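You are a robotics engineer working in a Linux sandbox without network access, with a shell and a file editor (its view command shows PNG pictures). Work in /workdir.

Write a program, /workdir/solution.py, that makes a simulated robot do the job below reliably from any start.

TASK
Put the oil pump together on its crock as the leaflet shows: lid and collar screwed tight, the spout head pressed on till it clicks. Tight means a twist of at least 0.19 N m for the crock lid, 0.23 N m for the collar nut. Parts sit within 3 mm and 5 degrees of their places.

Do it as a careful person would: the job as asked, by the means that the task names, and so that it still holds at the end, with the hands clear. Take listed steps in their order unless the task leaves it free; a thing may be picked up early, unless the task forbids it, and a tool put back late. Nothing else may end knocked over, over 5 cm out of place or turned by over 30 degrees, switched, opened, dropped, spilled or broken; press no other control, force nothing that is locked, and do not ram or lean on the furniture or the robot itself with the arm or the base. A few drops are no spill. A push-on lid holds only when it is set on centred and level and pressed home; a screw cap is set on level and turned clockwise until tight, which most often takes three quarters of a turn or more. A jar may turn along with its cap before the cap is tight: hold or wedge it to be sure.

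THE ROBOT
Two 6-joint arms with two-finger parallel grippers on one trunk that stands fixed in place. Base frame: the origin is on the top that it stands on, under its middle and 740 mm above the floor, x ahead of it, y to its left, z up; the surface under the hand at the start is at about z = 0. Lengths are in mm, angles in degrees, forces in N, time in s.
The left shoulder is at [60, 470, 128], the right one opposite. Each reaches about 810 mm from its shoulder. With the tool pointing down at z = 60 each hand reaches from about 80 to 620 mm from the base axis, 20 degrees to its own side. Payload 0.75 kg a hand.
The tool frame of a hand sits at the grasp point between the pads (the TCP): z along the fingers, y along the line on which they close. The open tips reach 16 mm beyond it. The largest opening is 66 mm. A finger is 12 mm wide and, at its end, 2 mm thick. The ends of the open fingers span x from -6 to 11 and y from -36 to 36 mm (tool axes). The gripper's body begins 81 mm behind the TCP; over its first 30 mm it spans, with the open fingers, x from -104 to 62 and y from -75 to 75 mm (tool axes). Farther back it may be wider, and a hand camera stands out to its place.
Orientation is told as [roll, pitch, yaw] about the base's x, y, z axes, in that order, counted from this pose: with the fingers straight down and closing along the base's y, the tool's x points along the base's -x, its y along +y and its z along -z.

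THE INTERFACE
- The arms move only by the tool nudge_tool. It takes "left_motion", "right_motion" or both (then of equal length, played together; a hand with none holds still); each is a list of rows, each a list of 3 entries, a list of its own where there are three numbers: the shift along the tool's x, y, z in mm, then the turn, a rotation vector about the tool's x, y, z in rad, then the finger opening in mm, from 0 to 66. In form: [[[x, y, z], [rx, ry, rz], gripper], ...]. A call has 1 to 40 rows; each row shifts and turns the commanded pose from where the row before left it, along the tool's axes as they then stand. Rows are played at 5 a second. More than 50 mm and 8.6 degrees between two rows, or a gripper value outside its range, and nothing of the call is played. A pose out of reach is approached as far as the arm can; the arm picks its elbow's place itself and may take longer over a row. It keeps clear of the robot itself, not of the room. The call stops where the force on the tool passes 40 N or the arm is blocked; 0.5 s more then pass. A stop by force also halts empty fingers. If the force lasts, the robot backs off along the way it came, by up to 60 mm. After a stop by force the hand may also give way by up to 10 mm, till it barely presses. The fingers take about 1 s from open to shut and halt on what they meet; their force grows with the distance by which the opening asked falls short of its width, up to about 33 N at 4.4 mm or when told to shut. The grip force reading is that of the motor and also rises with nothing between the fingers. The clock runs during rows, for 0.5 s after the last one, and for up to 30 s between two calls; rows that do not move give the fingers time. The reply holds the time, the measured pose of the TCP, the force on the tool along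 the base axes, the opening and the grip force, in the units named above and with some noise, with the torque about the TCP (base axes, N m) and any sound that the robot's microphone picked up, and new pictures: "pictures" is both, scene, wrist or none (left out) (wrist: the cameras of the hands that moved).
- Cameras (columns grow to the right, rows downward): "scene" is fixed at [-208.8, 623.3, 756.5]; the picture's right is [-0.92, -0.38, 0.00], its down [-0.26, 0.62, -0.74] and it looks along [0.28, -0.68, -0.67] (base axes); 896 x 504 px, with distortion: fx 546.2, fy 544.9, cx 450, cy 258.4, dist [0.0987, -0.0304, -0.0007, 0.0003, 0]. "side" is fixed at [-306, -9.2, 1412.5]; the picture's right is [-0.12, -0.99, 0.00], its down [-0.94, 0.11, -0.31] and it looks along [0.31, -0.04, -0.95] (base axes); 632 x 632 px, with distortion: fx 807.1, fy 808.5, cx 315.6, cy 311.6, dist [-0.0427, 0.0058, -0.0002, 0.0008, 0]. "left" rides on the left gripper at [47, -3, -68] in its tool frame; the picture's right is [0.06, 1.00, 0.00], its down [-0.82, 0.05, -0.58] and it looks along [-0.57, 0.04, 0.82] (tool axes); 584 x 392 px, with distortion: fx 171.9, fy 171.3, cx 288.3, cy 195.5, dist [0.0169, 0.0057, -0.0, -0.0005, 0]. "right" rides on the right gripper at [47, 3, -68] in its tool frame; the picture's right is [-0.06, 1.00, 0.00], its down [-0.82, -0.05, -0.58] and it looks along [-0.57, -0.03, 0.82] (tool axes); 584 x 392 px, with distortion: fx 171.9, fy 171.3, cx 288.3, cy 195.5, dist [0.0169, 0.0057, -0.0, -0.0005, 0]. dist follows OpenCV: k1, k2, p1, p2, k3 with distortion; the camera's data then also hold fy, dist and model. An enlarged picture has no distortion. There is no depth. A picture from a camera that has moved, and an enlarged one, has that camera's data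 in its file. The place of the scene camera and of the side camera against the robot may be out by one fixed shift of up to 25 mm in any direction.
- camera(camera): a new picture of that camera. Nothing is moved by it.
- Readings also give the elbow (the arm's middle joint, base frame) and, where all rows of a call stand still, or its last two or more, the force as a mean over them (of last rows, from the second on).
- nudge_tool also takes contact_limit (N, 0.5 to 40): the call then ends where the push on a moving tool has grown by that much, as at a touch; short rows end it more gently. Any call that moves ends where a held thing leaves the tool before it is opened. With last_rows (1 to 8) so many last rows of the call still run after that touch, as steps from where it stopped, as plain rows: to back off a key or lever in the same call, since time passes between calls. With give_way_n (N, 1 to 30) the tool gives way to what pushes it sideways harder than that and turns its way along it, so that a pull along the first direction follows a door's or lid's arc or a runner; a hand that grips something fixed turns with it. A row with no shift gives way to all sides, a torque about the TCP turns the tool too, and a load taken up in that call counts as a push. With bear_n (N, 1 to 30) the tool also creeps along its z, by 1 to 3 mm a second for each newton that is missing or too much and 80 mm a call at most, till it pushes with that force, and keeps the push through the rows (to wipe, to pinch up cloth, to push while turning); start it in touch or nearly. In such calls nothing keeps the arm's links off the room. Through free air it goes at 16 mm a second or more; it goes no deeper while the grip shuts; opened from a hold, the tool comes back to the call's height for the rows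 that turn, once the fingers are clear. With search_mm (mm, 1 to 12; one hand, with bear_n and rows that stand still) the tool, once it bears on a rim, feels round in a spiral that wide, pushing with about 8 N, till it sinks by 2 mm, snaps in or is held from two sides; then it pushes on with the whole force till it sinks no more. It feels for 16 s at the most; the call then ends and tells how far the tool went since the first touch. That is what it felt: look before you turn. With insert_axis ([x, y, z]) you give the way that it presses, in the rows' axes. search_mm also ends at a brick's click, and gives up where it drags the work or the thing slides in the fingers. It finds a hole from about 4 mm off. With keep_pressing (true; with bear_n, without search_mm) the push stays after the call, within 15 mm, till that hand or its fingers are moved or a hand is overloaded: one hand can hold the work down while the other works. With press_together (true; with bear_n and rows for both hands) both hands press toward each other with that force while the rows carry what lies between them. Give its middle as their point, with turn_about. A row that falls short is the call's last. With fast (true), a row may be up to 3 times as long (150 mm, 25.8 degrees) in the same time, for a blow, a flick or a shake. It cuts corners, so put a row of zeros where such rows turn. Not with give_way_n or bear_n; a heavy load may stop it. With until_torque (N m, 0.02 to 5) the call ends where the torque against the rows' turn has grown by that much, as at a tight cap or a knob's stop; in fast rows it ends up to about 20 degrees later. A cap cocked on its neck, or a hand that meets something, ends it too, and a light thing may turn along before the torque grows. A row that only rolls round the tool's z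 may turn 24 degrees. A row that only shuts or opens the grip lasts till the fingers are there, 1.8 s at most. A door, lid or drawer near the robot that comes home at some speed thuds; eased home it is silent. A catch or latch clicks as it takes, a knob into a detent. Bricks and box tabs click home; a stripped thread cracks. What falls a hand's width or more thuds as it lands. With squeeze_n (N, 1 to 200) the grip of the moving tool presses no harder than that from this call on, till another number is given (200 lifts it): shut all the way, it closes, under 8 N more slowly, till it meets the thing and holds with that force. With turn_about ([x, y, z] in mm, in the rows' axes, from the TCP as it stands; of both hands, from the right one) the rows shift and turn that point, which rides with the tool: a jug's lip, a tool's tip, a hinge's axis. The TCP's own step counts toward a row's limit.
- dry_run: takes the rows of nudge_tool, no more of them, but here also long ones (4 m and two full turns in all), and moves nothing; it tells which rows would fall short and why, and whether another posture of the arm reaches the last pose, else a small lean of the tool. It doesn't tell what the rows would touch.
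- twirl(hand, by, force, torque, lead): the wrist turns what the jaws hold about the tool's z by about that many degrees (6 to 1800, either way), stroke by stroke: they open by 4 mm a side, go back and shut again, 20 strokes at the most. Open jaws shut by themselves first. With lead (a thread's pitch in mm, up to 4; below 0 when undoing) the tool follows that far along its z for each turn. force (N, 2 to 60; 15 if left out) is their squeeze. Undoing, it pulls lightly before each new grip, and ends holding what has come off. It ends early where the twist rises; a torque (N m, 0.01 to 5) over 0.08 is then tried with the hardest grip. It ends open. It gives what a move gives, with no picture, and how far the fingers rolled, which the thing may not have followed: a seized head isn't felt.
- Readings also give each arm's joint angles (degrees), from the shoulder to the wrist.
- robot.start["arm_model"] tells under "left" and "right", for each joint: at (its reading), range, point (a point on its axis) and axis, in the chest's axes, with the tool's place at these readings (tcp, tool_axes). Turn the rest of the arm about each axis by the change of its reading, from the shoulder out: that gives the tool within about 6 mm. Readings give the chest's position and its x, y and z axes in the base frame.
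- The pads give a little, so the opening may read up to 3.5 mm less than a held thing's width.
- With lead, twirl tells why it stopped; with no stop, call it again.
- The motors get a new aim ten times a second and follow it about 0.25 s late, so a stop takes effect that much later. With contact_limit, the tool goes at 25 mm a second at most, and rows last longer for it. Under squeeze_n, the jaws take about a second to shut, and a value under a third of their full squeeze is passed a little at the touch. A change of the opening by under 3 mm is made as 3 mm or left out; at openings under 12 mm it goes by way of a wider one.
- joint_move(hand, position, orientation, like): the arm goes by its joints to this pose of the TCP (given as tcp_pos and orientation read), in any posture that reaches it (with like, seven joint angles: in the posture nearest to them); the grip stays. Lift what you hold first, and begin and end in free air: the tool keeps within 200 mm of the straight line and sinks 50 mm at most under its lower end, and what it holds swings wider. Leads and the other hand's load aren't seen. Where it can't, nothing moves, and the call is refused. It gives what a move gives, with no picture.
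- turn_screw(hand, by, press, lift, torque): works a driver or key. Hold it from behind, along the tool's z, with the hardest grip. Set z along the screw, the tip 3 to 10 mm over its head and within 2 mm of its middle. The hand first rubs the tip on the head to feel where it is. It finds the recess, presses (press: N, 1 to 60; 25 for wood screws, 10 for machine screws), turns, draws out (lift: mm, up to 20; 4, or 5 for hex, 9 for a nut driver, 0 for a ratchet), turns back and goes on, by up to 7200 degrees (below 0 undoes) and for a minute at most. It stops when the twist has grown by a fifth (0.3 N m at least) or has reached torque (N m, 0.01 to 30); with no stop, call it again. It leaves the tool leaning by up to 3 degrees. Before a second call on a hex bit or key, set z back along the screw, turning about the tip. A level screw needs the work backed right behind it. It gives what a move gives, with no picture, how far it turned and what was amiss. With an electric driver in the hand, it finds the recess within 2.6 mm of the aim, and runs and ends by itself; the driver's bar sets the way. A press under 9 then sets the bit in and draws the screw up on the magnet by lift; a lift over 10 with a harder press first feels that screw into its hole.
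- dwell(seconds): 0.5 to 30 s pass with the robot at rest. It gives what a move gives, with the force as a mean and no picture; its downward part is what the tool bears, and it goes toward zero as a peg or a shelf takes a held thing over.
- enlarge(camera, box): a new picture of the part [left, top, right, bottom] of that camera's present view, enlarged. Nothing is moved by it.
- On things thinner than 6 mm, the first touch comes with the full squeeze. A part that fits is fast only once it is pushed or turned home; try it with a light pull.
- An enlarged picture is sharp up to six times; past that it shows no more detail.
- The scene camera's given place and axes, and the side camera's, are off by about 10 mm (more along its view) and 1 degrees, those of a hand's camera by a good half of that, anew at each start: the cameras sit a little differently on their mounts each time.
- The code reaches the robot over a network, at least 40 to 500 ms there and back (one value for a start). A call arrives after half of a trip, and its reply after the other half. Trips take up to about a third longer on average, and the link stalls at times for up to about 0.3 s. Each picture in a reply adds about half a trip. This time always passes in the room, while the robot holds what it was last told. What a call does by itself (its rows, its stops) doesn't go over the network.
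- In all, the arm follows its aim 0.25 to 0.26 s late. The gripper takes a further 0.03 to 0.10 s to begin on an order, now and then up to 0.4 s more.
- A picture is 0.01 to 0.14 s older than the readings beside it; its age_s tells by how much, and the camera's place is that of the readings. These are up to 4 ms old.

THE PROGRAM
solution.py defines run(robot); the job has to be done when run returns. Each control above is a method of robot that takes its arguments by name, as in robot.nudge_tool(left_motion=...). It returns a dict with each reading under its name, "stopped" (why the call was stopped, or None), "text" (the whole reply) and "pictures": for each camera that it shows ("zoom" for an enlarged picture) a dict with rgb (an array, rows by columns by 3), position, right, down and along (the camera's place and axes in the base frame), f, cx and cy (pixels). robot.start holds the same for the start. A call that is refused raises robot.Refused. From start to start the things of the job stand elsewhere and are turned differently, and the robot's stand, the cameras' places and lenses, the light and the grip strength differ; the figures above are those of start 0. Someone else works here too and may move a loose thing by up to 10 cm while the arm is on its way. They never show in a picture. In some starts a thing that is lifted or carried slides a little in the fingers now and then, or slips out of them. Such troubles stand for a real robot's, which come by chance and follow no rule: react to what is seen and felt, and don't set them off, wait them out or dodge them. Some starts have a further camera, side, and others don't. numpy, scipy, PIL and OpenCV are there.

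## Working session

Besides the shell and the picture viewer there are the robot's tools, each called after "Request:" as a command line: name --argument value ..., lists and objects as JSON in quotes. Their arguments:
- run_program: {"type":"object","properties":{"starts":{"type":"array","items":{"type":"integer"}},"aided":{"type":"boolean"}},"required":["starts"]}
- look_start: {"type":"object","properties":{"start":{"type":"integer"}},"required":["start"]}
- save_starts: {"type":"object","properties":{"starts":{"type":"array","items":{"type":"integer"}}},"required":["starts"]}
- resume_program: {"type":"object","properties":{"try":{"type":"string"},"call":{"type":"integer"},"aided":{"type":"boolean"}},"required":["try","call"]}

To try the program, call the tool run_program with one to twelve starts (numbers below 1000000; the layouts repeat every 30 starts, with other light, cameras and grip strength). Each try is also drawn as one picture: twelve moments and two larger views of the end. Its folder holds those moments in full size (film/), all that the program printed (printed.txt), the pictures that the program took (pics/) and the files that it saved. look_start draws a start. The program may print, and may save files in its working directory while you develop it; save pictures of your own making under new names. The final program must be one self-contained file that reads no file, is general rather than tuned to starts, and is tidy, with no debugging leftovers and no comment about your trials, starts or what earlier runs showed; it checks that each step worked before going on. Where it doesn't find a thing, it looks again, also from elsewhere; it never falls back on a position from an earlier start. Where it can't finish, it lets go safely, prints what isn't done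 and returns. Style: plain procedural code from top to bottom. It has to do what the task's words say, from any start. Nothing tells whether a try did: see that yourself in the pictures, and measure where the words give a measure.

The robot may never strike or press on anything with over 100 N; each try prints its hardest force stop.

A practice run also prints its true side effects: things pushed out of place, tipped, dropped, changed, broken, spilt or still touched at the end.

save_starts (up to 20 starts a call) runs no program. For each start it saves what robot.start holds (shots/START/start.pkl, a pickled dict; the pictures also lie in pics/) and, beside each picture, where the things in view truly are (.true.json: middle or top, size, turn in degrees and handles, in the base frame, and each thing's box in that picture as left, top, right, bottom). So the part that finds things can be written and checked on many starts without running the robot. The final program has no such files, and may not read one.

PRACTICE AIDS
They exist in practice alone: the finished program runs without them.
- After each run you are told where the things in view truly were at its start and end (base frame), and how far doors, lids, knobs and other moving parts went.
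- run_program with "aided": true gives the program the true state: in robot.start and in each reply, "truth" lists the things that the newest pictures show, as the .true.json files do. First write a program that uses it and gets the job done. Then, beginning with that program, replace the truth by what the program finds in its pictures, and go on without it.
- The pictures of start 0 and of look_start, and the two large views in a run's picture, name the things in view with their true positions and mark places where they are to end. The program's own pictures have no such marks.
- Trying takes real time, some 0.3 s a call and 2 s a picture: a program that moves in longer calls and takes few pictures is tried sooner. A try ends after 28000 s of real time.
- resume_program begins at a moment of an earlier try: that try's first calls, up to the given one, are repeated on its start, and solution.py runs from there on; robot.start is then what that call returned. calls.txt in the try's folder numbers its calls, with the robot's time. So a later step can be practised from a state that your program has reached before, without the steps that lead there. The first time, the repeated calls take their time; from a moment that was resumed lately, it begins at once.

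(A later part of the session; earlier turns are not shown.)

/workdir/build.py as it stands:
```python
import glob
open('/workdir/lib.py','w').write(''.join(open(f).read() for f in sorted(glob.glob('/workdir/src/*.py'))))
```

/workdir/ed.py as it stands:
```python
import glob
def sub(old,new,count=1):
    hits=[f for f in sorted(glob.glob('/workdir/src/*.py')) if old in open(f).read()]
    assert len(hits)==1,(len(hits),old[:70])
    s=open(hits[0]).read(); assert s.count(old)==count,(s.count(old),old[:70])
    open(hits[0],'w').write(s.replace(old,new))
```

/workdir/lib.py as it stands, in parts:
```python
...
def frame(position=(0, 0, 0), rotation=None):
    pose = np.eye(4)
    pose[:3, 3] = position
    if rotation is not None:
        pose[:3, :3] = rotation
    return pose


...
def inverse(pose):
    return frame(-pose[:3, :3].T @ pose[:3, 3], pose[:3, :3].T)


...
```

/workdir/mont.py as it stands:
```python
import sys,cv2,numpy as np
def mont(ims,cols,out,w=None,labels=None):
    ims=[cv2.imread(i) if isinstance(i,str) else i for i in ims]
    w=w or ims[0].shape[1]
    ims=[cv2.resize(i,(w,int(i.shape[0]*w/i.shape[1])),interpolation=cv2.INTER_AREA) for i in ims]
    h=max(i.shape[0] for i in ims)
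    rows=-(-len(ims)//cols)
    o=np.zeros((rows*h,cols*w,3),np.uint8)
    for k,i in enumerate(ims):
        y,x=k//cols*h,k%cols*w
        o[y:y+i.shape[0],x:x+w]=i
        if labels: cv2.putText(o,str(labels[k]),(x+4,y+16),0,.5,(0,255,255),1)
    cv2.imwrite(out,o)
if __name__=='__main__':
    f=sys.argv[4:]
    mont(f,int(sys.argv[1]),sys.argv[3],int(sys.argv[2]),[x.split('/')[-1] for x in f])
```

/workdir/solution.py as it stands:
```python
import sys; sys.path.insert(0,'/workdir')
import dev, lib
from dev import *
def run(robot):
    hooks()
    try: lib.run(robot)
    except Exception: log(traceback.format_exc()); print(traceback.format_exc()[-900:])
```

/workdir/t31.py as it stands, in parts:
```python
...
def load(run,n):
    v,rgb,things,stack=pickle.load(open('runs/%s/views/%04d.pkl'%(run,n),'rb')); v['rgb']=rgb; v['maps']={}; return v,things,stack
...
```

```bash
cd /workdir && cp final_046.py solution.py; for s in 320 322 327; do echo "=== $s"; grep -n -E "=====|EXC|fit crock" runs/048_start$s/trace.txt | awk '/===== collar/{p=1} p' | cut -c1-200 | head -50; done
```

```text
=== 320
408:[402] ===== collar
409:[405]   fit crock+lid+barrel+rod [-0.  -0.  -0.   3.6  2.7  1.3] 0.80 at [190.  -16.  106.3]
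439:[430]   fit crock+lid+barrel+rod [ 0.   0.  -0.  -0.4 -1.1  0.4] 0.74 at [189.7 -17.2 106.7]
448:[462]   fit crock+lid+barrel+rod [ 0.   0.  -0.  -0.  -0.1 -0.3] 0.67 at [189.6 -17.3 106.4]
457:[509]   fit crock+lid+barrel+rod [-0.  -0.  -0.   0.2  0.8  1.4] 0.61 at [190.1 -17.6 107.2]
458:[509]   fit crock+lid+barrel+rod+collar [-0.  -0.  -0.   0.2  0.7  1.5] 0.74 at [189.8 -16.5 133.5]
459:[509]   fit crock+lid+barrel+rod+collar [-0.1 -0.   0.   0.2  0.8  1.1] 0.80 at [189.8 -16.4 141.1]
468:[509]   fit crock+lid+barrel+rod [-0.  -0.  -0.   0.  -0.1  0.4] 0.82 at [190.1 -17.6 107.3]
541:[601]   fit crock+lid+barrel+rod [-0.   0.  -0.   1.7 -1.9  1.4] 0.61 at [191.8 -19.4 107.3]
542:[601]   fit crock+lid+barrel+rod+collar [-0.  -0.  -0.   1.7 -1.9  1.2] 0.81 at [191.5 -18.3 133.2]
552:[601]   fit crock+lid+barrel+rod [-0.   0.  -0.   0.  -0.1  0.2] 0.83 at [191.8 -19.3 107.2]
558:[601] ===== spout
599:[628]   fit crock+lid+barrel+rod+collar [-0.  -0.   0.  -0.7 -4.4  5.7] 0.78 at [190.8 -22.9 139.1]
616:[657]   fit crock+lid+barrel+rod+collar [-0.  -0.   0.   0.7  4.9  1.3] 0.78 at [191.5 -17.9 133.4]
617:[657]   fit crock+lid+barrel+rod+collar+spout [-0.  -0.   0.   0.8  4.9  1.1] 0.54 at [191.5 -17.9 187.2]
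618:[657]   fit crock+lid+barrel+rod+collar+spout [-0.  -0.   0.   0.7  4.9  1.1] 0.56 at [191.5 -17.9 195.2]
625:[657]   EXC Mishap('the spout did not stay where it was put')
629:[657] ===== spout
630:[659]   fit crock+lid+barrel+rod+collar [-0.  -0.   0.   0.3 -0.2  1.3] 0.77 at [191.7 -18.  133.4]
631:[659]   fit crock+lid+barrel+rod+collar+spout [-0.  -0.  -0.   0.2 -0.4  0.5] 0.54 at [191.7 -18.2 186.6]
632:[659]   fit crock+lid+barrel+rod+collar+spout [-0.  -0.  -0.   0.3 -0.4  0.3] 0.57 at [191.7 -18.2 194.4]
709:[734]   fit crock+lid+barrel+rod+collar [ 0.   0.  -0.  -4.5 -3.6 -0.6] 0.75 at [187.3 -21.7 132.9]
724:[764]   fit crock+lid+barrel+rod+collar [-0.  -0.  -0.   1.   2.7 -4.5] 0.51 at [188.3 -19.  128.8]
725:[764]   fit crock+lid+barrel+rod+collar+spout [ 0.1  0.  -0.   1.   2.5 -3.6] 0.65 at [188.4 -19.7 183.7]
728:[764]   fit crock+lid+barrel+rod+collar [ 0.  -0.   0.   0.4  3.6 -4.2] 0.53 at [188.8 -16.1 128.4]
729:[764]   fit crock+lid+barrel+rod+collar [-0.   0.  -0.   0.4  2.  -2.4] 0.54 at [188.8 -16.  130.2]
730:[764]   fit crock+lid+barrel+rod+collar [ 0.  -0.   0.   2.   3.4 -5.6] 0.54 at [188.8 -16.3 127. ]
741:[786]   fit crock+lid+barrel+rod+collar [ 0.  -0.   0.   0.4 10.1 -9.5] 0.27 at [189.2  -7.3 135.9]
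742:[786]   fit crock+lid+barrel+rod+collar+spout [-0.  -0.   0.   3.3  4.9 -7.9] 0.26 at [192.  -11.6 190.7]
743:[786]   fit crock+lid+barrel+rod+collar+spout [ -0.   -0.   -0.   12.8   4.1 -16.5] 0.28 at [191.6 -12.3 182.4]
744:[786]   fit crock+lid+barrel+rod+collar+spout [ -0.   -0.   -0.    2.9  14.4 -16.1] 0.28 at [191.6 -12.3 182.7]
747:[796]   fit crock+lid+barrel+rod+collar [ 0.  -0.   0.   7.4  0.6 -7.9] 0.27 at [189.1  -7.  137.5]
748:[796]   fit crock+lid+barrel+rod+collar+spout [ 0.   0.  -0.   8.4 -0.2 -8.3] 0.23 at [190.   -7.3 190.3]
749:[796]   fit crock+lid+barrel+rod+collar+spout [ 0.  -0.   0.   7.7  0.4 -8.2] 0.26 at [189.3  -6.8 198.9]
750:[796]   fit crock+lid+barrel+rod+collar [  0.    0.   -0.   17.6   0.6 -18. ] 0.32 at [189.4  -7.  127.6]
751:[796]   fit crock+lid+barrel+rod+collar+spout [  0.   -0.    0.   20.2  -5.6 -15.1] 0.28 at [191.8 -12.3 183.7]
752:[796]   fit crock+lid+barrel+rod+collar+spout [  0.   -0.    0.   10.3   4.5 -14.5] 0.28 at [191.8 -12.5 184.2]
753:[798]   fit crock+lid+barrel+rod+collar [  0.   -0.    0.   -1.2  12.8 -10.3] 0.24 at [189.9  -7.9 135.1]
754:[798]   fit crock+lid+barrel+rod+collar+spout [ 0.  -0.   0.   1.2  7.7 -8.3] 0.28 at [192.2 -12.2 190.2]
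755:[798]   fit crock+lid+barrel+rod+collar [  0.   -0.    0.  -11.6  13.2  -0.4] 0.25 at [189.4  -7.6 144.7]
756:[798]   fit crock+lid+barrel+rod+collar [ 0.  -0.   0.  -1.9  2.9 -0.7] 0.26 at [189.2  -7.4 144.4]
757:[798]   fit crock+lid+barrel+rod+collar+spout [  0.   -0.    0.   10.3   7.8 -17.5] 0.29 at [191.4 -12.1 181.3]
758:[798]   fit crock+lid+barrel+rod+collar+spout [  0.   -0.    0.   10.5   7.6 -17.6] 0.30 at [191.6 -12.3 189.8]
759:[798]   fit crock+lid+barrel+rod+collar [  0.   -0.    0.    0.5  18.4 -17.5] 0.26 at [191.6 -12.3 128.1]
760:[798]   fit crock+lid+barrel+rod+collar+spout [  0.   -0.    0.    0.7  18.  -17.1] 0.30 at [191.6 -12.3 190.2]
761:[836]   fit crock+lid+barrel+rod+collar [ -0.    0.   -0.   10.5   6.5 -16.4] 0.14 at [193.3 -56.3 129.2]
762:[836]   fit crock+lid+barrel+rod+collar+spout [ -0.    0.   -0.    9.    4.7 -13.3] 0.14 at [191.8 -57.5 185.4]
763:[836]   fit crock+lid+barrel+rod+collar+spout [ -0.   -0.    0.   10.4   6.1 -16. ] 0.15 at [193.2 -56.3 191.4]
764:[836]   fit crock+lid+barrel+rod+collar [  0.   -0.    0.    4.5  29.6 -31.6] 0.21 at [187.5 -25.3 114.5]
765:[836]   fit crock+lid+barrel+rod+collar+spout [ -0.   -0.   -0.    4.5  29.2 -31.2] 0.21 at [187.4 -25.3 168.1]
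=== 322
685:[700] ===== collar
686:[703]   fit crock+lid+barrel+rod [ 0.  -0.  -0.  -0.4  2.3  1.1] 0.85 at [194.4 -19.3 106.1]
716:[731]   fit crock+lid+barrel+rod [ 0.  -0.  -0.   0.4 -0.4 -0.1] 0.77 at [194.8 -19.6 105.9]
725:[777]   fit crock+lid+barrel+rod [-0.   0.  -0.   0.1 -0.4 -0.1] 0.56 at [195.1 -20.1 107.2]
726:[777]   fit crock+lid+barrel+rod+collar [-0.   0.  -0.   0.1 -0.2  1.3] 0.75 at [194.9 -19.8 133.2]
727:[777]   fit crock+lid+barrel+rod+collar [-0.1  0.  -0.   0.1 -0.2  0.4] 0.78 at [194.9 -19.6 140.3]
736:[777]   fit crock+lid+barrel+rod [-0.   0.  -0.  -0.2 -0.2  0.1] 0.77 at [195.  -20.  107.4]
785:[839]   fit crock+lid+barrel+rod [-0.   0.  -0.  -0.4 -0.1 -0.5] 0.43 at [194.7 -19.9 105.4]
786:[839]   fit crock+lid+barrel+rod+collar [-0.1  0.1 -0.  -0.2 -0.2  0.4] 0.63 at [194.7 -19.9 131.1]
796:[839]   fit crock+lid+barrel+rod [-0.   0.  -0.  -0.3  1.7 -1.4] 0.58 at [194.6 -18.1 101.7]
797:[839]   fit crock+lid+barrel+rod [-0.   0.  -0.  -1.9  1.7  0.2] 0.59 at [194.6 -18.1 103.3]
798:[839]   fit crock+lid+barrel+rod [-0.   0.  -0.  -0.3  0.1  0.2] 0.60 at [194.6 -18.1 103.3]
806:[839] ===== spout
836:[864]   fit crock+lid+barrel+rod+collar [-0.   0.  -0.  -1.6  3.8 -3.2] 0.24 at [192.6 -14.3 117.8]
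837:[864]   fit crock+lid+barrel+rod+collar [-0.   0.   0.   0.8 -2.5  2.4] 0.25 at [199.1 -20.9 123.7]
838:[864]   fit crock+lid+barrel+rod+collar [-0.   0.  -0.  -0.7 -0.4  0.2] 0.25 at [193.6 -14.8 121.4]
840:[864]   fit crock+lid+barrel+rod+collar [-0.   0.  -0.   3.6 -2.9 -0.3] 0.28 at [197.9 -25.4 120.9]
841:[864]   EXC Mishap('the crock is not where it was')
852:[888] ===== spout
853:[890]   fit crock+lid+barrel+rod+collar [-0.   0.  -0.  -0.6  0.5  0.1] 0.36 at [193.7 -17.8 120.7]
854:[890]   fit crock+lid+barrel+rod+collar [-0.   0.  -0.  -9.6  0.3  8.3] 0.42 at [194.3 -17.8 129.3]
860:[898]   fit crock+lid+barrel+rod+collar [-0.   0.  -0.  -1.   3.7 -2.7] 0.34 at [194.1 -17.4 117.8]
861:[898]   fit crock+lid+barrel+rod+collar [ -0.    0.   -0.  -10.4   2.6   6.8] 0.37 at [194.4 -18.4 127.7]
865:[900]   fit crock+lid+barrel+rod+collar [ 0.  -0.   0.   7.2 -4.1 -2.5] 0.18 at [228.3 -52.7 118. ]
866:[900]   fit crock+lid+barrel+rod+collar [ 0.  -0.   0.  -2.3 -2.4  4.4] 0.20 at [228.4 -50.9 125.2]
870:[938]   fit crock+lid+barrel+rod+collar [-0.   0.  -0.  -0.7  5.8 -5. ] 0.33 at [193.5 -17.4 115.3]
871:[938]   fit crock+lid+barrel+rod+collar [ -0.    0.   -0.  -10.2   4.9   4.4] 0.35 at [193.7 -18.2 125.2]
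872:[938]   fit crock+lid+barrel+rod+collar [-0.   0.  -0.  -0.7 -4.2  4.6] 0.36 at [193.7 -18.2 125.4]
875:[940]   fit crock+lid+barrel+rod+collar [-0.   0.  -0.  -0.8 -3.5  4.1] 0.17 at [ 335.7 -213.6  124.9]
880:[942]   fit crock+lid+barrel+rod+collar [-0.  -0.  -0.   2.9 -3.2  0.5] 0.21 at [117.4 419.8 121.1]
882:[942]   fit crock+lid+barrel+rod+collar [ -0.    0.    0.    2.7 -11.3   8.5] 0.23 at [117.3 421.  129.5]
885:[944]   fit crock+lid+barrel+rod+collar [ 0.  -0.   0.  -6.8  0.5  5.5] 0.19 at [121.  419.6 126.4]
888:[944]   fit crock+lid+barrel+rod+collar [ 0.   0.  -0.   0.7  0.4 -1. ] 0.21 at [118.8 419.4 119.6]
890:[944]   EXC Mishap('the crock is nowhere to be seen')
894:[944] ===== spout
895:[946]   fit crock+lid+barrel+rod+collar [-0.   0.  -0.  -0.8  0.4  0.3] 0.33 at [193.5 -17.9 120.9]
896:[946]   fit crock+lid+barrel+rod+collar [-0.   0.  -0.  -9.5  0.5  8. ] 0.40 at [194.4 -17.6 129. ]
902:[954]   fit crock+lid+barrel+rod+collar [-0.  -0.  -0.  -1.4  4.1 -2.7] 0.34 at [193.8 -17.2 117.8]
903:[954]   fit crock+lid+barrel+rod+collar [ -0.    0.   -0.  -10.5   3.1   6.4] 0.35 at [194.5 -18.  127.3]
904:[954]   fit crock+lid+barrel+rod+collar [-0.   0.  -0.  -1.  -5.9  6.6] 0.36 at [194.4 -17.8 127.5]
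907:[956]   fit crock+lid+barrel+rod+collar [ -0.    0.    0.  -11.4   1.3   9. ] 0.21 at [208.5 -39.7 130. ]
910:[956]   fit crock+lid+barrel+rod+collar [ 0.  -0.   0.  -1.3  6.1 -4.7] 0.23 at [208.9 -34.9 115.7]
912:[994]   fit crock+lid+barrel+rod+collar [-0.   0.  -0.  -0.7  5.4 -4.6] 0.32 at [193.6 -17.6 115.7]
913:[994]   fit crock+lid+barrel+rod+collar [-0.  -0.   0.  -9.4  4.1  4.5] 0.35 at [194.4 -18.9 125.3]
917:[996]   fit crock+lid+barrel+rod+collar [ 0.   0.   0.  -3.  -4.2  6.7] 0.18 at [ 334.5 -211.8  127.6]
922:[998]   fit crock+lid+barrel+rod+collar [ 0.  -0.   0.  -7.5  0.3  6.5] 0.20 at [121.8 420.9 127.3]
924:[998]   fit crock+lid+barrel+rod+collar [ 0.  -0.   0.  -7.1 -7.3 13.5] 0.20 at [122.3 422.6 134.7]
927:[1000]   fit crock+lid+barrel+rod+collar [ 0.   0.   0.   1.8 -7.   5.2] 0.20 at [197.5  26.5 126. ]
931:[1000]   fit crock+lid+barrel+rod+collar [-0.   0.  -0.   4.1 -9.   5. ] 0.23 at [199.8  14.9 125.8]
932:[1000]   EXC Mishap('the crock is nowhere to be seen')
=== 327
462:[381] ===== collar
463:[384]   fit crock+lid+barrel+rod [-0.   0.   0.  -0.   2.7  0.7] 0.76 at [191.9 -16.5 105.7]
493:[412]   fit crock+lid+barrel+rod [ 0.   0.  -0.   1.1  0.7  0.2] 0.76 at [193.  -15.9 105.8]
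502:[458]   fit crock+lid+barrel+rod [-0.   0.  -0.  -1.3 -1.1  0.7] 0.61 at [191.8 -16.6 107.4]
503:[458]   fit crock+lid+barrel+rod+collar [-0.   0.  -0.  -1.2 -1.1  0.8] 0.72 at [191.7 -17.  132.8]
504:[458]   fit crock+lid+barrel+rod+collar [-0.1 -0.  -0.  -1.2 -1.1  0.4] 0.79 at [191.7 -16.9 140.4]
513:[458]   fit crock+lid+barrel+rod [-0.   0.  -0.   0.  -0.1  0.4] 0.80 at [191.8 -16.6 107.5]
526:[482]   fit crock+lid+barrel+rod [-0.   0.  -0.   0.3 -3.7  0.8] 0.61 at [199.8 -18.5 107.5]
527:[482]   fit crock+lid+barrel+rod+collar [-0.   0.  -0.   0.3 -3.7  1. ] 0.72 at [199.8 -19.  133. ]
528:[482]   fit crock+lid+barrel+rod+collar [-0.  -0.  -0.   0.3 -3.7  0.4] 0.75 at [199.7 -18.9 140.4]
537:[482]   fit crock+lid+barrel+rod [-0.   0.   0.   0.  -0.1  0.5] 0.80 at [199.8 -18.5 107.6]
551:[505]   fit crock+lid+barrel+rod [-0.   0.   0.  -0.9 -2.4  0.9] 0.61 at [201.4 -19.  107.6]
552:[505]   fit crock+lid+barrel+rod+collar [ 0.   0.   0.  -0.9 -2.4  1.1] 0.76 at [201.3 -19.6 133.1]
562:[505]   fit crock+lid+barrel+rod [-0.   0.   0.  -0.   0.  -0.1] 0.81 at [201.4 -19.  107.7]
577:[529]   fit crock+lid+barrel+rod [ 0.  -0.   0.  -1.3 -1.8  0.8] 0.61 at [203.2 -20.2 107.6]
578:[529]   fit crock+lid+barrel+rod+collar [ 0.   0.   0.  -1.4 -1.8  1.2] 0.78 at [203.1 -20.8 133.2]
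588:[529]   fit crock+lid+barrel+rod [ 0.   0.   0.   0.  -0.  -0.3] 0.81 at [203.2 -20.2 107.8]
618:[570]   fit crock+lid+barrel+rod [-0.   0.  -0.   0.4 -0.8 -0.2] 0.59 at [203.7 -20.9 106.8]
619:[570]   fit crock+lid+barrel+rod+collar [-0.  -0.   0.   0.5 -0.6  0.2] 0.78 at [203.6 -21.2 132.5]
629:[570]   fit crock+lid+barrel+rod [ 0.  -0.   0.  -0.2 -0.5  0.6] 0.68 at [203.6 -21.1 108.6]
635:[570] ===== spout
665:[599]   fit crock+lid+barrel+rod+collar [ 0.  -0.  -0.  -0.2  2.8 -5.4] 0.46 at [203.3 -18.9 130. ]
666:[599]   fit crock+lid+barrel+rod+collar [ 0.   0.   0.  -3.7  3.7 -3.4] 0.48 at [203.8 -18.1 131.9]
670:[599]   EXC Mishap('the crock is not where it was')
681:[623] ===== spout
682:[625]   fit crock+lid+barrel+rod+collar [-0.  -0.   0.   0.3  0.3 -0.6] 0.54 at [203.7 -21.3 133.9]
749:[695]   fit crock+lid+barrel+rod+collar [  0.   -0.    0.    2.3   6.5 -10.1] 0.17 at [206.  -15.3 129.2]
751:[695]   fit crock+lid+barrel+rod+collar [-0.  -0.   0.   1.9  3.3 -6.8] 0.17 at [205.6 -14.3 132.4]
752:[695]   fit crock+lid+barrel+rod+collar [  0.   -0.   -0.    5.5   5.  -12.1] 0.21 at [205.3 -16.7 127.3]
754:[695]   EXC Mishap('the crock is not where it was')
765:[718] ===== spout
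766:[720]   fit crock+lid+barrel+rod+collar [-0.   0.  -0.  -2.6 -4.5  7. ] 0.36 at [201.2 -25.6 146.4]
773:[728]   fit crock+lid+barrel+rod+collar [-0.   0.  -0.  -2.6 -2.9  5.6] 0.36 at [201.6 -25.9 145. ]
778:[730]   fit crock+lid+barrel+rod+collar [-0.   0.  -0.  -6.5  1.5  5.5] 0.20 at [222.7 -39.2 145. ]
780:[730]   fit crock+lid+barrel+rod+collar [ 0.  -0.   0.  -5.9 -4.2 10.3] 0.21 at [223.3 -35.1 149.6]
782:[730]   fit crock+lid+barrel+rod+collar [ 0.  -0.   0.  -8.1 10.  -0.5] 0.21 at [220.9 -40.8 139.1]
783:[768]   fit crock+lid+barrel+rod+collar [ 0.  -0.  -0.   2.7 -6.6  3.2] 0.14 at [195.4 -73.7 142.7]
784:[768]   fit crock+lid+barrel+rod+collar [-0.   0.  -0.   1.2 -0.6 -0.8] 0.15 at [203.4 -68.  138.9]
786:[768]   fit crock+lid+barrel+rod+collar [ 0.  -0.  -0.   1.4 -5.2  3.3] 0.16 at [184.4 -72.3 142.9]
787:[768]   fit crock+lid+barrel+rod+collar [-0.  -0.   0.   2.3 -6.8  3.8] 0.16 at [195.  -83.5 143.4]
788:[770]   fit crock+lid+barrel+rod+collar [ 0.  -0.   0.   0.4 -0.3 -0. ] 0.09 at [ 138.8 -404.6  139.6]
789:[770]   fit crock+lid+barrel+rod+collar [ -0.   -0.   -0.   16.5  -6.  -12.2] 0.11 at [ 164.9 -410.2  127.8]
793:[772]   fit crock+lid+barrel+rod+collar [ 0.   0.   0.  -7.5 -9.4 16.8] 0.20 at [124.2 403.1 156. ]
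796:[772]   fit crock+lid+barrel+rod+collar [ -0.    0.    0.    0.7 -10.    8.4] 0.20 at [123.  402.4 147.9]
797:[772]   fit crock+lid+barrel+rod+collar [-0.   0.   0.  -8.8  0.1  9.4] 0.21 at [122.8 402.4 148.8]
798:[774]   fit crock+lid+barrel+rod+collar [ 0.   0.   0.   4.3 -4.2 -0.7] 0.18 at [107.5 389.6 139. ]
803:[774]   EXC Mishap('the crock is nowhere to be seen')
807:[774] ===== spout
808:[776]   fit crock+lid+barrel+rod+collar [-0.   0.   0.  -2.5 -4.9  7.2] 0.35 at [201.2 -26.  146.7]
815:[784]   fit crock+lid+barrel+rod+collar [-0.   0.  -0.  -0.8 -3.1  3.6] 0.34 at [201.9 -25.9 143.2]
```

```bash
cd /workdir && cat > t51.py <<'E'
from dev import *
import glob
np.set_printoptions(precision=3)
for s in (320,322,327,321):
    for f in sorted(glob.glob(f'runs/048_start{s}/w_*.pkl'),key=lambda f:int(f[:-4].split('_')[-1]))[-9:]:
        w,T,sc,n=pickle.load(open(f,'rb'))
        if 'crock' in w['things']:
            c=w['things']['crock']; print(f[9:],c[:3,3],'det %.4f'%np.linalg.det(c[:3,:3]),np.diag(c[:3,:3]),c[3],[round(w['things'][k][2,3]-c[2,3],1) for k in w['stack'][1:]])
E
python t51.py; sed -n 785,806p runs/048_start322/trace.txt | cut -c1-200
```

```text
start320/w_spring_286.pkl [186.565 -18.509   2.208] det 1.0000 [1. 1. 1.] [0. 0. 0. 1.] [94.0, 28.2, 31.0]
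start320/w_rod_343.pkl [186.506 -18.47    1.96 ] det 1.0000 [1. 1. 1.] [0. 0. 0. 1.] [94.0, 28.7, 31.0, 52.0]
start320/w_collar_402.pkl [186.52  -18.602   1.773] det 1.0000 [1. 1. 1.] [0. 0. 0. 1.] [94.0, 29.0, 31.0, 52.0, 104.0]
start320/w_spout_601.pkl [191.485 -18.482   2.396] det 1.0002 [1. 1. 1.] [0. 0. 0. 1.] [94.0, 28.0, 31.0, 52.0, 104.8, 131.0]
start320/w_spout_657.pkl [191.542 -17.982   2.304] det 1.0017 [1.    1.001 1.   ] [0. 0. 0. 1.] [94.0, 28.0, 31.0, 52.0, 104.0, 131.0]
start320/w_spout_843.pkl [188.78  -15.899  -8.076] det 1.1519 [1.032 1.081 1.033] [0. 0. 0. 1.] [97.0, 28.9, 32.0, 53.6, 108.0, 135.1]
start320/w_spout_900.pkl [188.78  -15.899  -8.076] det 1.1519 [1.032 1.081 1.033] [0. 0. 0. 1.] [97.0, 28.9, 32.0, 53.6, 108.0, 135.1]
start320/w_spout_956.pkl [188.78  -15.899  -8.076] det 1.1519 [1.032 1.081 1.033] [0. 0. 0. 1.] [97.0, 28.9, 32.0, 53.6, 108.0, 135.1]
start320/w_spout_1012.pkl [188.78  -15.899  -8.076] det 1.1519 [1.032 1.081 1.033] [0. 0. 0. 1.] [97.0, 28.9, 32.0, 53.6, 108.0, 135.1]
start322/w_spring_578.pkl [194.994 -21.965   1.362] det 1.0000 [1. 1. 1.] [0. 0. 0. 1.] [94.0, 28.0, 31.0]
start322/w_rod_639.pkl [194.648 -21.124   1.495] det 1.0000 [1. 1. 1.] [0. 0. 0. 1.] [94.0, 28.0, 31.0, 52.0]
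start322/w_collar_700.pkl [194.945 -21.48    1.179] det 0.9999 [1. 1. 1.] [0. 0. 0. 1.] [94.0, 28.6, 31.0, 52.0, 104.0]
start322/w_spout_839.pkl [194.278 -18.315   1.565] det 0.9167 [0.998 0.961 0.955] [0. 0. 0. 1.] [89.8, 26.8, 29.6, 49.7, 101.7, 131.0]
start322/w_spout_888.pkl [194.278 -18.315   1.565] det 0.9167 [0.998 0.961 0.955] [0. 0. 0. 1.] [94.0, 28.0, 31.0, 52.0, 104.0, 131.0]
start322/w_spout_944.pkl [194.278 -18.315   1.565] det 0.9167 [0.998 0.961 0.955] [0. 0. 0. 1.] [94.0, 28.0, 31.0, 52.0, 104.0, 131.0]
start322/w_spout_1000.pkl [194.278 -18.315   1.565] det 0.9167 [0.998 0.961 0.955] [0. 0. 0. 1.] [94.0, 28.0, 31.0, 52.0, 104.0, 131.0]
start322/w_spout_1056.pkl [194.278 -18.315   1.565] det 0.9167 [0.998 0.961 0.955] [0. 0. 0. 1.] [94.0, 28.0, 31.0, 52.0, 104.0, 131.0]
start322/w_spout_1112.pkl [194.278 -18.315   1.565] det 0.9167 [0.998 0.961 0.955] [0. 0. 0. 1.] [94.0, 28.0, 31.0, 52.0, 104.0, 131.0]
start327/w_spring_270.pkl [191.706 -18.865   2.181] det 1.0000 [1. 1. 1.] [0. 0. 0. 1.] [94.0, 27.9, 31.0]
start327/w_rod_324.pkl [191.932 -19.089   1.787] det 1.0000 [1. 1. 1.] [0. 0. 0. 1.] [94.0, 28.7, 31.0, 52.0]
start327/w_collar_381.pkl [191.825 -19.142   1.847] det 1.0000 [1. 1. 1.] [0. 0. 0. 1.] [94.0, 28.6, 31.0, 52.0, 104.0]
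start327/w_spout_570.pkl [203.492 -21.707   1.849] det 1.0219 [0.994 1.018 1.009] [0. 0. 0. 1.] [94.9, 28.3, 31.3, 52.5, 106.7, 131.0]
start327/w_spout_623.pkl [203.492 -21.707   1.849] det 1.0219 [0.994 1.018 1.009] [0. 0. 0. 1.] [94.0, 28.0, 31.0, 52.0, 104.0, 131.0]
start327/w_spout_718.pkl [203.748 -21.391   0.397] det 1.0671 [0.982 1.057 1.029] [0. 0. 0. 1.] [94.0, 28.0, 31.0, 52.0, 104.0, 131.0]
start327/w_spout_774.pkl [203.748 -21.391   0.397] det 1.0671 [0.982 1.057 1.029] [0. 0. 0. 1.] [94.0, 28.0, 31.0, 52.0, 104.0, 131.0]
start327/w_spout_830.pkl [203.748 -21.391   0.397] det 1.0671 [0.982 1.057 1.029] [0. 0. 0. 1.] [94.0, 28.0, 31.0, 52.0, 104.0, 131.0]
start327/w_spout_886.pkl [203.748 -21.391   0.397] det 1.0671 [0.982 1.057 1.029] [0. 0. 0. 1.] [94.0, 28.0, 31.0, 52.0, 104.0, 131.0]
start321/w_lid_34.pkl [187.732 -18.416  -0.275] det 1.0000 [1. 1. 1.] [0. 0. 0. 1.] []
start321/w_barrel_174.pkl [187.588 -17.771   0.597] det 1.0000 [1. 1. 1.] [0. 0. 0. 1.] [94.0]
start321/w_ball_244.pkl [186.401 -19.952   3.46 ] det 1.0000 [1. 1. 1.] [0. 0. 0. 1.] [93.3, 28.0]
start321/w_spring_294.pkl [186.193 -20.265   1.843] det 1.0000 [1. 1. 1.] [0. 0. 0. 1.] [94.0, 27.9, 31.0]
start321/w_rod_353.pkl [186.084 -20.45    1.848] det 1.0000 [1. 1. 1.] [0. 0. 0. 1.] [94.0, 28.1, 31.0, 52.0]
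start321/w_collar_413.pkl [186.196 -20.596   1.757] det 1.0000 [1. 1. 1.] [0. 0. 0. 1.] [94.0, 27.9, 31.0, 52.0, 104.0]
start321/w_spout_552.pkl [190.487 -18.962   1.116] det 1.0000 [1. 1. 1.] [0. 0. 0. 1.] [94.0, 28.0, 31.0, 52.0, 103.9, 131.0]
[839]   fit crock+lid+barrel+rod [-0.   0.  -0.  -0.4 -0.1 -0.5] 0.43 at [194.7 -19.9 105.4]
[839]   fit crock+lid+barrel+rod+collar [-0.1  0.1 -0.  -0.2 -0.2  0.4] 0.63 at [194.7 -19.9 131.1]
[839]   (fit) collar [-0.   0.  -0.  -0.2 -0.1  0.1] 0.58
[839]   fit collar [-0.4 -0.9  0.   0.  -0.9  1.5] 0.83 at [194.6 -19.2 133.9]
[839]   fit collar [-0.4 -0.9  0.   0.  -0.9  1.5] 0.84 at [194.6 -19.2 133.9]
[839]   (fit) collar [-0.4 -0.9  0.   0.  -0.9 -2.5] 0.82
[839]   (fit) collar [-0.4 -0.9  0.   0.  -0.9 -2.5] 0.82
[839]   (fit) collar [ 5.7  3.4  0.  -1.8  2.4 -9.1] 0.58
[839]   (fit) collar [ 6.2  2.9  0.1 -1.4  1.2 -1.1] 0.52
[839]   (fit) collar [  5.7   3.4   0.1  -1.8   2.4 -13.3] 0.58
[839]   (fit) collar [ 6.2  2.9 -0.1 -1.4  1.2 -5.1] 0.52
[839]   fit crock+lid+barrel+rod [-0.   0.  -0.  -0.3  1.7 -1.4] 0.58 at [194.6 -18.1 101.7]
[839]   fit crock+lid+barrel+rod [-0.   0.  -0.  -1.9  1.7  0.2] 0.59 at [194.6 -18.1 103.3]
[839]   fit crock+lid+barrel+rod [-0.   0.  -0.  -0.3  0.1  0.2] 0.60 at [194.6 -18.1 103.3]
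[839]   (fit) rod [-0.   0.  -0.   1.1  1.7 -2.8] 0.54
[839]   (fit) rod [ 0.  -0.  -0.  -1.1  0.8  0.3] 0.38
[839]   on_stack collar True [ 0.4  0.9  0.   0.3 -0.8  1.3]
[839]   truth collar [188.0, -21.0, 142.0] yaw 87.0 tilt 0 [131.0, 154.0] {}
[839]   truth collar [188.0, -21.0, 142.0] yaw 87.0 tilt 0 [131.0, 154.0] {}
[839]   truth crock [188.0, -21.0, 54.0] yaw -91.0 tilt 0 [0.0, 108.0] {}
[839] KEPT w_spout_839
[839] ===== spout
```

```bash
cd /workdir && cp -r src src_bak11 && python - <<'E'
from ed import sub
sub('''def inverse(pose):
    return frame(-pose[:3, :3].T @ pose[:3, 3], pose[:3, :3].T)
''','''def inverse(pose):
    return np.linalg.inv(pose)
''')
E
python build.py; grep -n "\.T\b" lib.py | cut -c1-170; sed -n 558,660p runs/048_start320/trace.txt | grep -v "(fit)" | cut -c1-220
```

```text
74:    return np.asarray(points, float) @ pose[:3, :3].T + pose[:3, 3]
145:    rest = (turn([0, 0, bearing(wrist)]) @ turn([0, lift + bend, 0])).T @ pose[:3, :3]
346:    return height * UP + radius * rim @ axes.T, np.cross(UP, rim) @ axes.T
391:    motion = np.stack([project(view, local + 0.1 * axis) - pixels for axis in seen_at[:3, :3].T], 1) * 10
445:                    weighted = jacobian.T * weights / edges["noise"] ** 2
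446:                    matrix += slope.T @ (weighted @ jacobian) @ slope
447:                    vector += slope.T @ (weighted @ places)
704:        total, count = total + seen.T * values.T, count + seen.T
705:    return (total / (count + (0.7 if kind == "grain" else 0.01))).T
717:    points, tangents = carry(pose, local), tangents @ pose[:3, :3].T
724:        corners = points[(points @ ways.T).argmax(0)] + 7 * ways
793:    axis = np.linalg.eigh(np.cov(grid.reshape(-1, 3).T, aweights=weights.ravel()))[1][:, -1]
858:        sweep = 16 * max(np.linalg.norm(turn_of(a.T @ b)) for a, b in zip(turns, turns[1:]))
926:    slopes = np.array([miss(arm, goal, held, arm["joints"] + 0.01 * axis) - error for axis in np.eye(6)]).T * 100
1274:                "lying": pointing(held[:3, 2] * held[2, 2] - UP, held[:3, 2]).T @ held[:3, :3]}[route]
[601] ===== spout
[603]   fit spout [-0.  -0.   0.  -0.5 -1.5  0. ] 0.88 at [185.9 334.1  16.9]
[603]   score spout 1 1.14 [185.9 334.1  17.9] tilt 79 sunk 0.1
[603]   score spout 1 1.14 [185.9 334.1  17.9] tilt 79 sunk 0.1
[603]   score spout 1 0.67 [191.5 366.1  24.3] tilt 101 sunk 3.0
[603]   score spout 1 0.59 [193.1 366.   37.4] tilt 100 sunk 10.5
[605] plan spout left price 58.5 straight depth 11 lean 96 tilt 19 7 59.4 [ 64.  -12.8 148.5 -17.3  54.4 158.5] 1.8s
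[606] plan spout right NONE
[608]   fit spout [-0.  -0.   0.   0.   1.5  0. ] 0.88 at [185.9 335.5  18. ]
[608]   score spout 1 1.10 [185.9 335.4  18. ] tilt 80 sunk 0.0
[608]   score spout 1 1.10 [186.  335.4  18. ] tilt 80 sunk 0.0
[608]   score spout 1 0.56 [192.1 368.1  22.7] tilt 102 sunk 4.7
[608]   score spout 1 0.52 [192.6 362.3  30. ] tilt 110 sunk 0.4
[610]   settle 2 [  0.6  -4.1 -18.2] -> [-0.1 -0.  -0.  -0.6 -0.1 -2.2]
[616]   glide True 68->38 now 38.5 lag [ 0.6 -0.   0.   0.1  0.2  0.5] lat 1.6 Fz [4, 4, 4, 5, 5, 5]
[619]   glide True 38->31 now 30.1 lag [ 0.5  0.2 -0.5] lat 0.4 Fz [5, 5, 6]
[619]   settle 0 [ 0.1 -0.4  0.5] -> [ 0.1  0.3  0.1  0.1 -0.4  0.5]
[620]   grip 0 -> 34.6 25.1
[624]   glide True 30->54 now 53.8 lag [ 0.6 -1.   1.7 -0.1] lat 2.4 Fz [-8, -5, -8, -8]
[627]   settle 1 [-0.8  1.3 16.9] -> [-0.2  0.2 -0.   1.4  0.6  2.2]
[628]   fit spout [ 1.9  1.6 -1.7 -0.8 -0.   0.9] 0.55 at [176.9 -51.  219.6]
[628]   fit crock+lid+barrel+rod+collar [-0.  -0.   0.  -0.7 -4.4  5.7] 0.78 at [190.8 -22.9 139.1]
[628]   fit rod [ 0.2  0.   0.  -0.1  0.2 -0.1] 0.65 at [190.9 -23.1 112. ]
[633]   settle 5 [13.3 28.6  5.2] -> [-0.1 -0.  -0.2 -0.4  0.4 -0.3]
[634]   fit spout [ 0.4 -0.4  0.7  0.1  0.3 -0.2] 0.67 at [191.6 -23.3 213.8]
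[637]   settle 3 [-0.8  0.4 -0.3] -> [-0.6 -0.2  0.  -0.2  0.5 -2.2]
[643]   glide True 214->199 now 203.8 lag [1.2 1.3 1.3 0.6 2.2 4.8] lat 1.5 Fz [1, 2, 3, 4, 5, 5]
[645]   glide False 199->197 now 203.8 lag [6.6] lat 0.6 Fz [13, 1]
[646]   bear 8 [194.1 -12.7 212.1] [-0.2  0.3 11.2] False
[647]   bear 11 [194.  -12.6 212.1] [-1.3  1.9 13.1] False
[648]   bear 14 [194.3 -12.5 211.9] [-1.2  1.9 16.2] False
[649]   bear 17 [194.4 -12.3 211.7] [-2.5  2.9 20.6] False
[650]   bear 20 [194.  -12.5 209.8] [-1.5  0.5 23.7] False
[651]   bear 23 [194.  -12.3 203.1] [-2.1  0.4 28.7] False
[652]   bear 26 [194.6 -11.5 198.6] [-0.9 -1.2 35.5] False
[653]   bear 1 [194.3 -11.2 175.1] [0.8 1.  5.9] False
[654]   grip 66 -> 66.0 0.0
[655]   lift_off 35 from 168.3 by 21.3
[657]   fit crock+lid+barrel+rod+collar [-0.  -0.   0.   0.7  4.9  1.3] 0.78 at [191.5 -17.9 133.4]
[657]   fit crock+lid+barrel+rod+collar+spout [-0.  -0.   0.   0.8  4.9  1.1] 0.54 at [191.5 -17.9 187.2]
[657]   fit crock+lid+barrel+rod+collar+spout [-0.  -0.   0.   0.7  4.9  1.1] 0.56 at [191.5 -17.9 195.2]
[657]   fit spout [ 2.2 -5.4 -3.6  0.9 -2.8  8.5] 0.18 at [188.7 -17.  195.8]
[657]   fit spout [-1.6  1.7  5.7  0.5 -2.4  3.2] 0.19 at [189.3 -16.9 194.5]
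[657]   fit spout [-4.1  2.8  4.3 -0.5 -3.2  0.4] 0.20 at [189.3 -15.7 204.1]
[657]   fit spout [-2.3 -0.6  2.4 -0.2 -1.4 -1.1] 0.21 at [190.5 -17.  202.7]
[657]   on_stack spout False [-0.5  0.1  0.2 -0.8 -4.9 16.5]
[657]   truth spout [182.0, -160.0, 20.0] yaw -170.0 tilt 78 [-19.0, 59.0] {}
[657]   EXC Mishap('the spout did not stay where it was put')
[657]   truth spout [182.0, -160.0, 20.0] yaw -170.0 tilt 78 [-19.0, 59.0] {}
[657]   truth crock [189.0, -23.0, 54.0] yaw -93.0 tilt 0 [0.0, 108.0] {}
[657] KEPT w_spout_657
[657] ===== spout
[659]   fit crock+lid+barrel+rod+collar [-0.  -0.   0.   0.3 -0.2  1.3] 0.77 at [191.7 -18.  133.4]
[659]   fit crock+lid+barrel+rod+collar+spout [-0.  -0.  -0.   0.2 -0.4  0.5] 0.54 at [191.7 -18.2 186.6]
[659]   fit crock+lid+barrel+rod+collar+spout [-0.  -0.  -0.   0.3 -0.4  0.3] 0.57 at [191.7 -18.2 194.4]
[659]   fit spout [ 4.1 -3.  -3.9 -0.4 -2.7 11. ] 0.18 at [189.9 -16.1 198.2]
[659]   fit spout [-1.5  3.2  4.2  0.4 -0.1  1.1] 0.18 at [191.5 -18.4 192.4]
[659]   fit spout [ 0.8  3.   3.6  0.3  1.6 -3. ] 0.19 at [192.9 -19.3 192.3]
[659]   on_stack spout False [-0.5  0.1  0.2 -1.  -4.7 16.5]
[659]   truth spout [182.0, -160.0, 20.0] yaw -170.0 tilt 78 [-19.0, 59.0] {}
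[665]   score spout 3 0.70 [ 157.  -179.6    1.1] tilt 16 sunk 11.5
[665]   score spout 3 0.67 [ 160.2 -179.9    4.1] tilt 19 sunk 9.7
[665]   score spout 3 0.70 [ 159.  -166.1   39.2] tilt 154 sunk 6.3
[665]   score spout 3 0.55 [ 160.3 -161.4   39.5] tilt 173 sunk 3.2
[665]   score spout 3 0.68 [ 176.1 -186.8   21.9] tilt 70 sunk 2.6
[665]   score spout 3 0.63 [ 149.6 -193.    13.5] tilt 78 sunk 11.6
[665]   score spout 3 0.97 [ 174.8 -188.3   25.5] tilt 79 sunk 0.0
[665]   score spout 3 0.58 [ 143.3 -161.6   28.2] tilt 81 sunk 1.6
[668]   fit spout [ 0.   0.  -0.  -2.9 -0.3  0. ] 0.84 at [ 171.9 -188.6   25.6]
[668]   score spout 1 0.96 [ 171.6 -189.    27.8] tilt 78 sunk 2.6
[668]   score spout 1 0.96 [ 171.6 -189.    27.8] tilt 78 sunk 2.6
[668]   score spout 1 0.53 [ 153.5 -162.8   33.5] tilt 98 sunk 0.1
[668]   score spout 1 0.48 [ 153.3 -161.9   33.1] tilt 102 sunk 2.2
[669] plan spout right price 36.0 upright depth 11 lean 48 tilt 32 24.5 66 [ 90.9  13.  117.8 -31.3  68.3 159.6] 2.7s
[671] plan spout left price 40.4 straight depth 11 lean 36 tilt 43 24.5 66 [ 91.4  50.2  57.1 -40.6  52.5  58.5] 0.7s
[673]   fit spout [ 0.  -0.  -0.   0.1  0.8  0.1] 0.91 at [ 171.7 -188.2   27.9]
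[673]   score spout 1 1.21 [ 171.2 -187.9   28.6] tilt 79 sunk 3.2
```

```bash
cd /workdir && grep -n -E "=====|EXC|!!|plan" runs/048_start326/trace.txt | cut -c1-330 | tail -48
```

```text
3:[34] ===== lid
10:[40] plan lid left price 11.8 straight depth 11 lean 0 tilt 1 28.5 66 [ 63.8  12.7 110.1   0.8  57.2   2.9] 1.8s
82:[143]    !! stopped in row 9 (left hand): the torque grew by the amount asked; the commanded pose is now the measured one stopped in row 9 (left hand): the torque grew by the amount asked; the commanded pose is now the measured one
116:[156] ===== barrel
163:[162] plan barrel right price 7.4 straight depth 5 lean 0 tilt 0 116 64 [ 51.3  -9.7 120.7  -2.2  69.5   2.6] 3.8s
244:[221] ===== ball
250:[224] plan ball right price 9.3 straight depth 10 lean 0 tilt 0 9 42 [ 92.2  -0.8 133.9  -2.2  47.4   3.5] 1.7s
282:[268] ===== spring
289:[271] plan spring right price 18.9 straight depth 11 lean 72 tilt 18 44 47 [ 71.8   3.1 132.5   9.5  28.2 -25.3] 4.6s
323:[322] ===== rod
369:[325] plan rod right price 6.8 straight depth 8 lean 0 tilt 0 82 36 [ 73.1 -25.7 141.1  -2.2  65.1   4.4] 3.0s
450:[383] ===== collar
462:[389] plan collar left price 8.5 straight depth 8 lean 0 tilt 3 13 66.0 [ 79.9  -0.2 132.7   3.3  45.5 -42.7] 1.8s
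560:[526]    !! stopped in row 13 (left hand): the torque grew by the amount asked; the commanded pose is now the measured one stopped in row 13 (left hand): the torque grew by the amount asked; the commanded pose is now the measured one
587:[536] ===== spout
598:[539] plan spout left price 59.9 straight depth 11 lean 96 tilt 19 7 59.4 [ 103.1  -13.6  150.2   -5.4   62.4 -166. ] 0.9s
599:[540] plan spout right NONE
616:[559]    !! None left hand out of reach, approached as far as the arm can: row 11 (row 11: joint 6 at its end (1 is at the shoulder); short by 16.0 mm and 5.0 degrees)
617:[559]   EXC Mishap('the left hand did not get where it was sent (None)')
623:[576]    !! None left hand out of reach, approached as far as the arm can: row 1 (row 1: the arm would meet the robot's body; short by 8.0 mm and 1.0 degrees)
628:[583] ===== spout
667:[595] plan spout left price 39.7 straight depth 11 lean 96 tilt 28 24.5 66 [114.1 -11.1 150.4 -15.2  65.8  28.5] 1.6s
668:[596] plan spout right NONE
697:[637]    !! None heard: snap
711:[644]    !! stopped in row 13 (left hand): the arm was blocked; the commanded pose is now the measured one stops so far: 1 | stopped in row 13 (left hand): the arm was blocked; the commanded pose is now the measured one
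712:[645]    !! None left hand out of reach, approached as far as the arm can: row 2 (row 2: joint 3, 5 at its end (1 is at the shoulder); short by 31.0 mm and 1.0 degrees) | stops so far: 1
713:[646]    !! None left hand out of reach, approached as far as the arm can: row 2 (row 2: joint 3, 5 at its end (1 is at the shoulder); short by 31.0 mm and 1.0 degrees) | stops so far: 1
714:[647]    !! None left hand out of reach, approached as far as the arm can: row 2 (row 2: joint 3, 5 at its end (1 is at the shoulder); short by 31.0 mm and 1.0 degrees) | stops so far: 1
715:[648]    !! None left hand out of reach, approached as far as the arm can: row 2 (row 2: joint 3, 5 at its end (1 is at the shoulder); short by 31.0 mm and 1.0 degrees) | stops so far: 1
716:[649]    !! None left hand out of reach, approached as far as the arm can: row 2 (row 2: joint 3, 5 at its end (1 is at the shoulder); short by 31.0 mm and 1.0 degrees) | stops so far: 1
```

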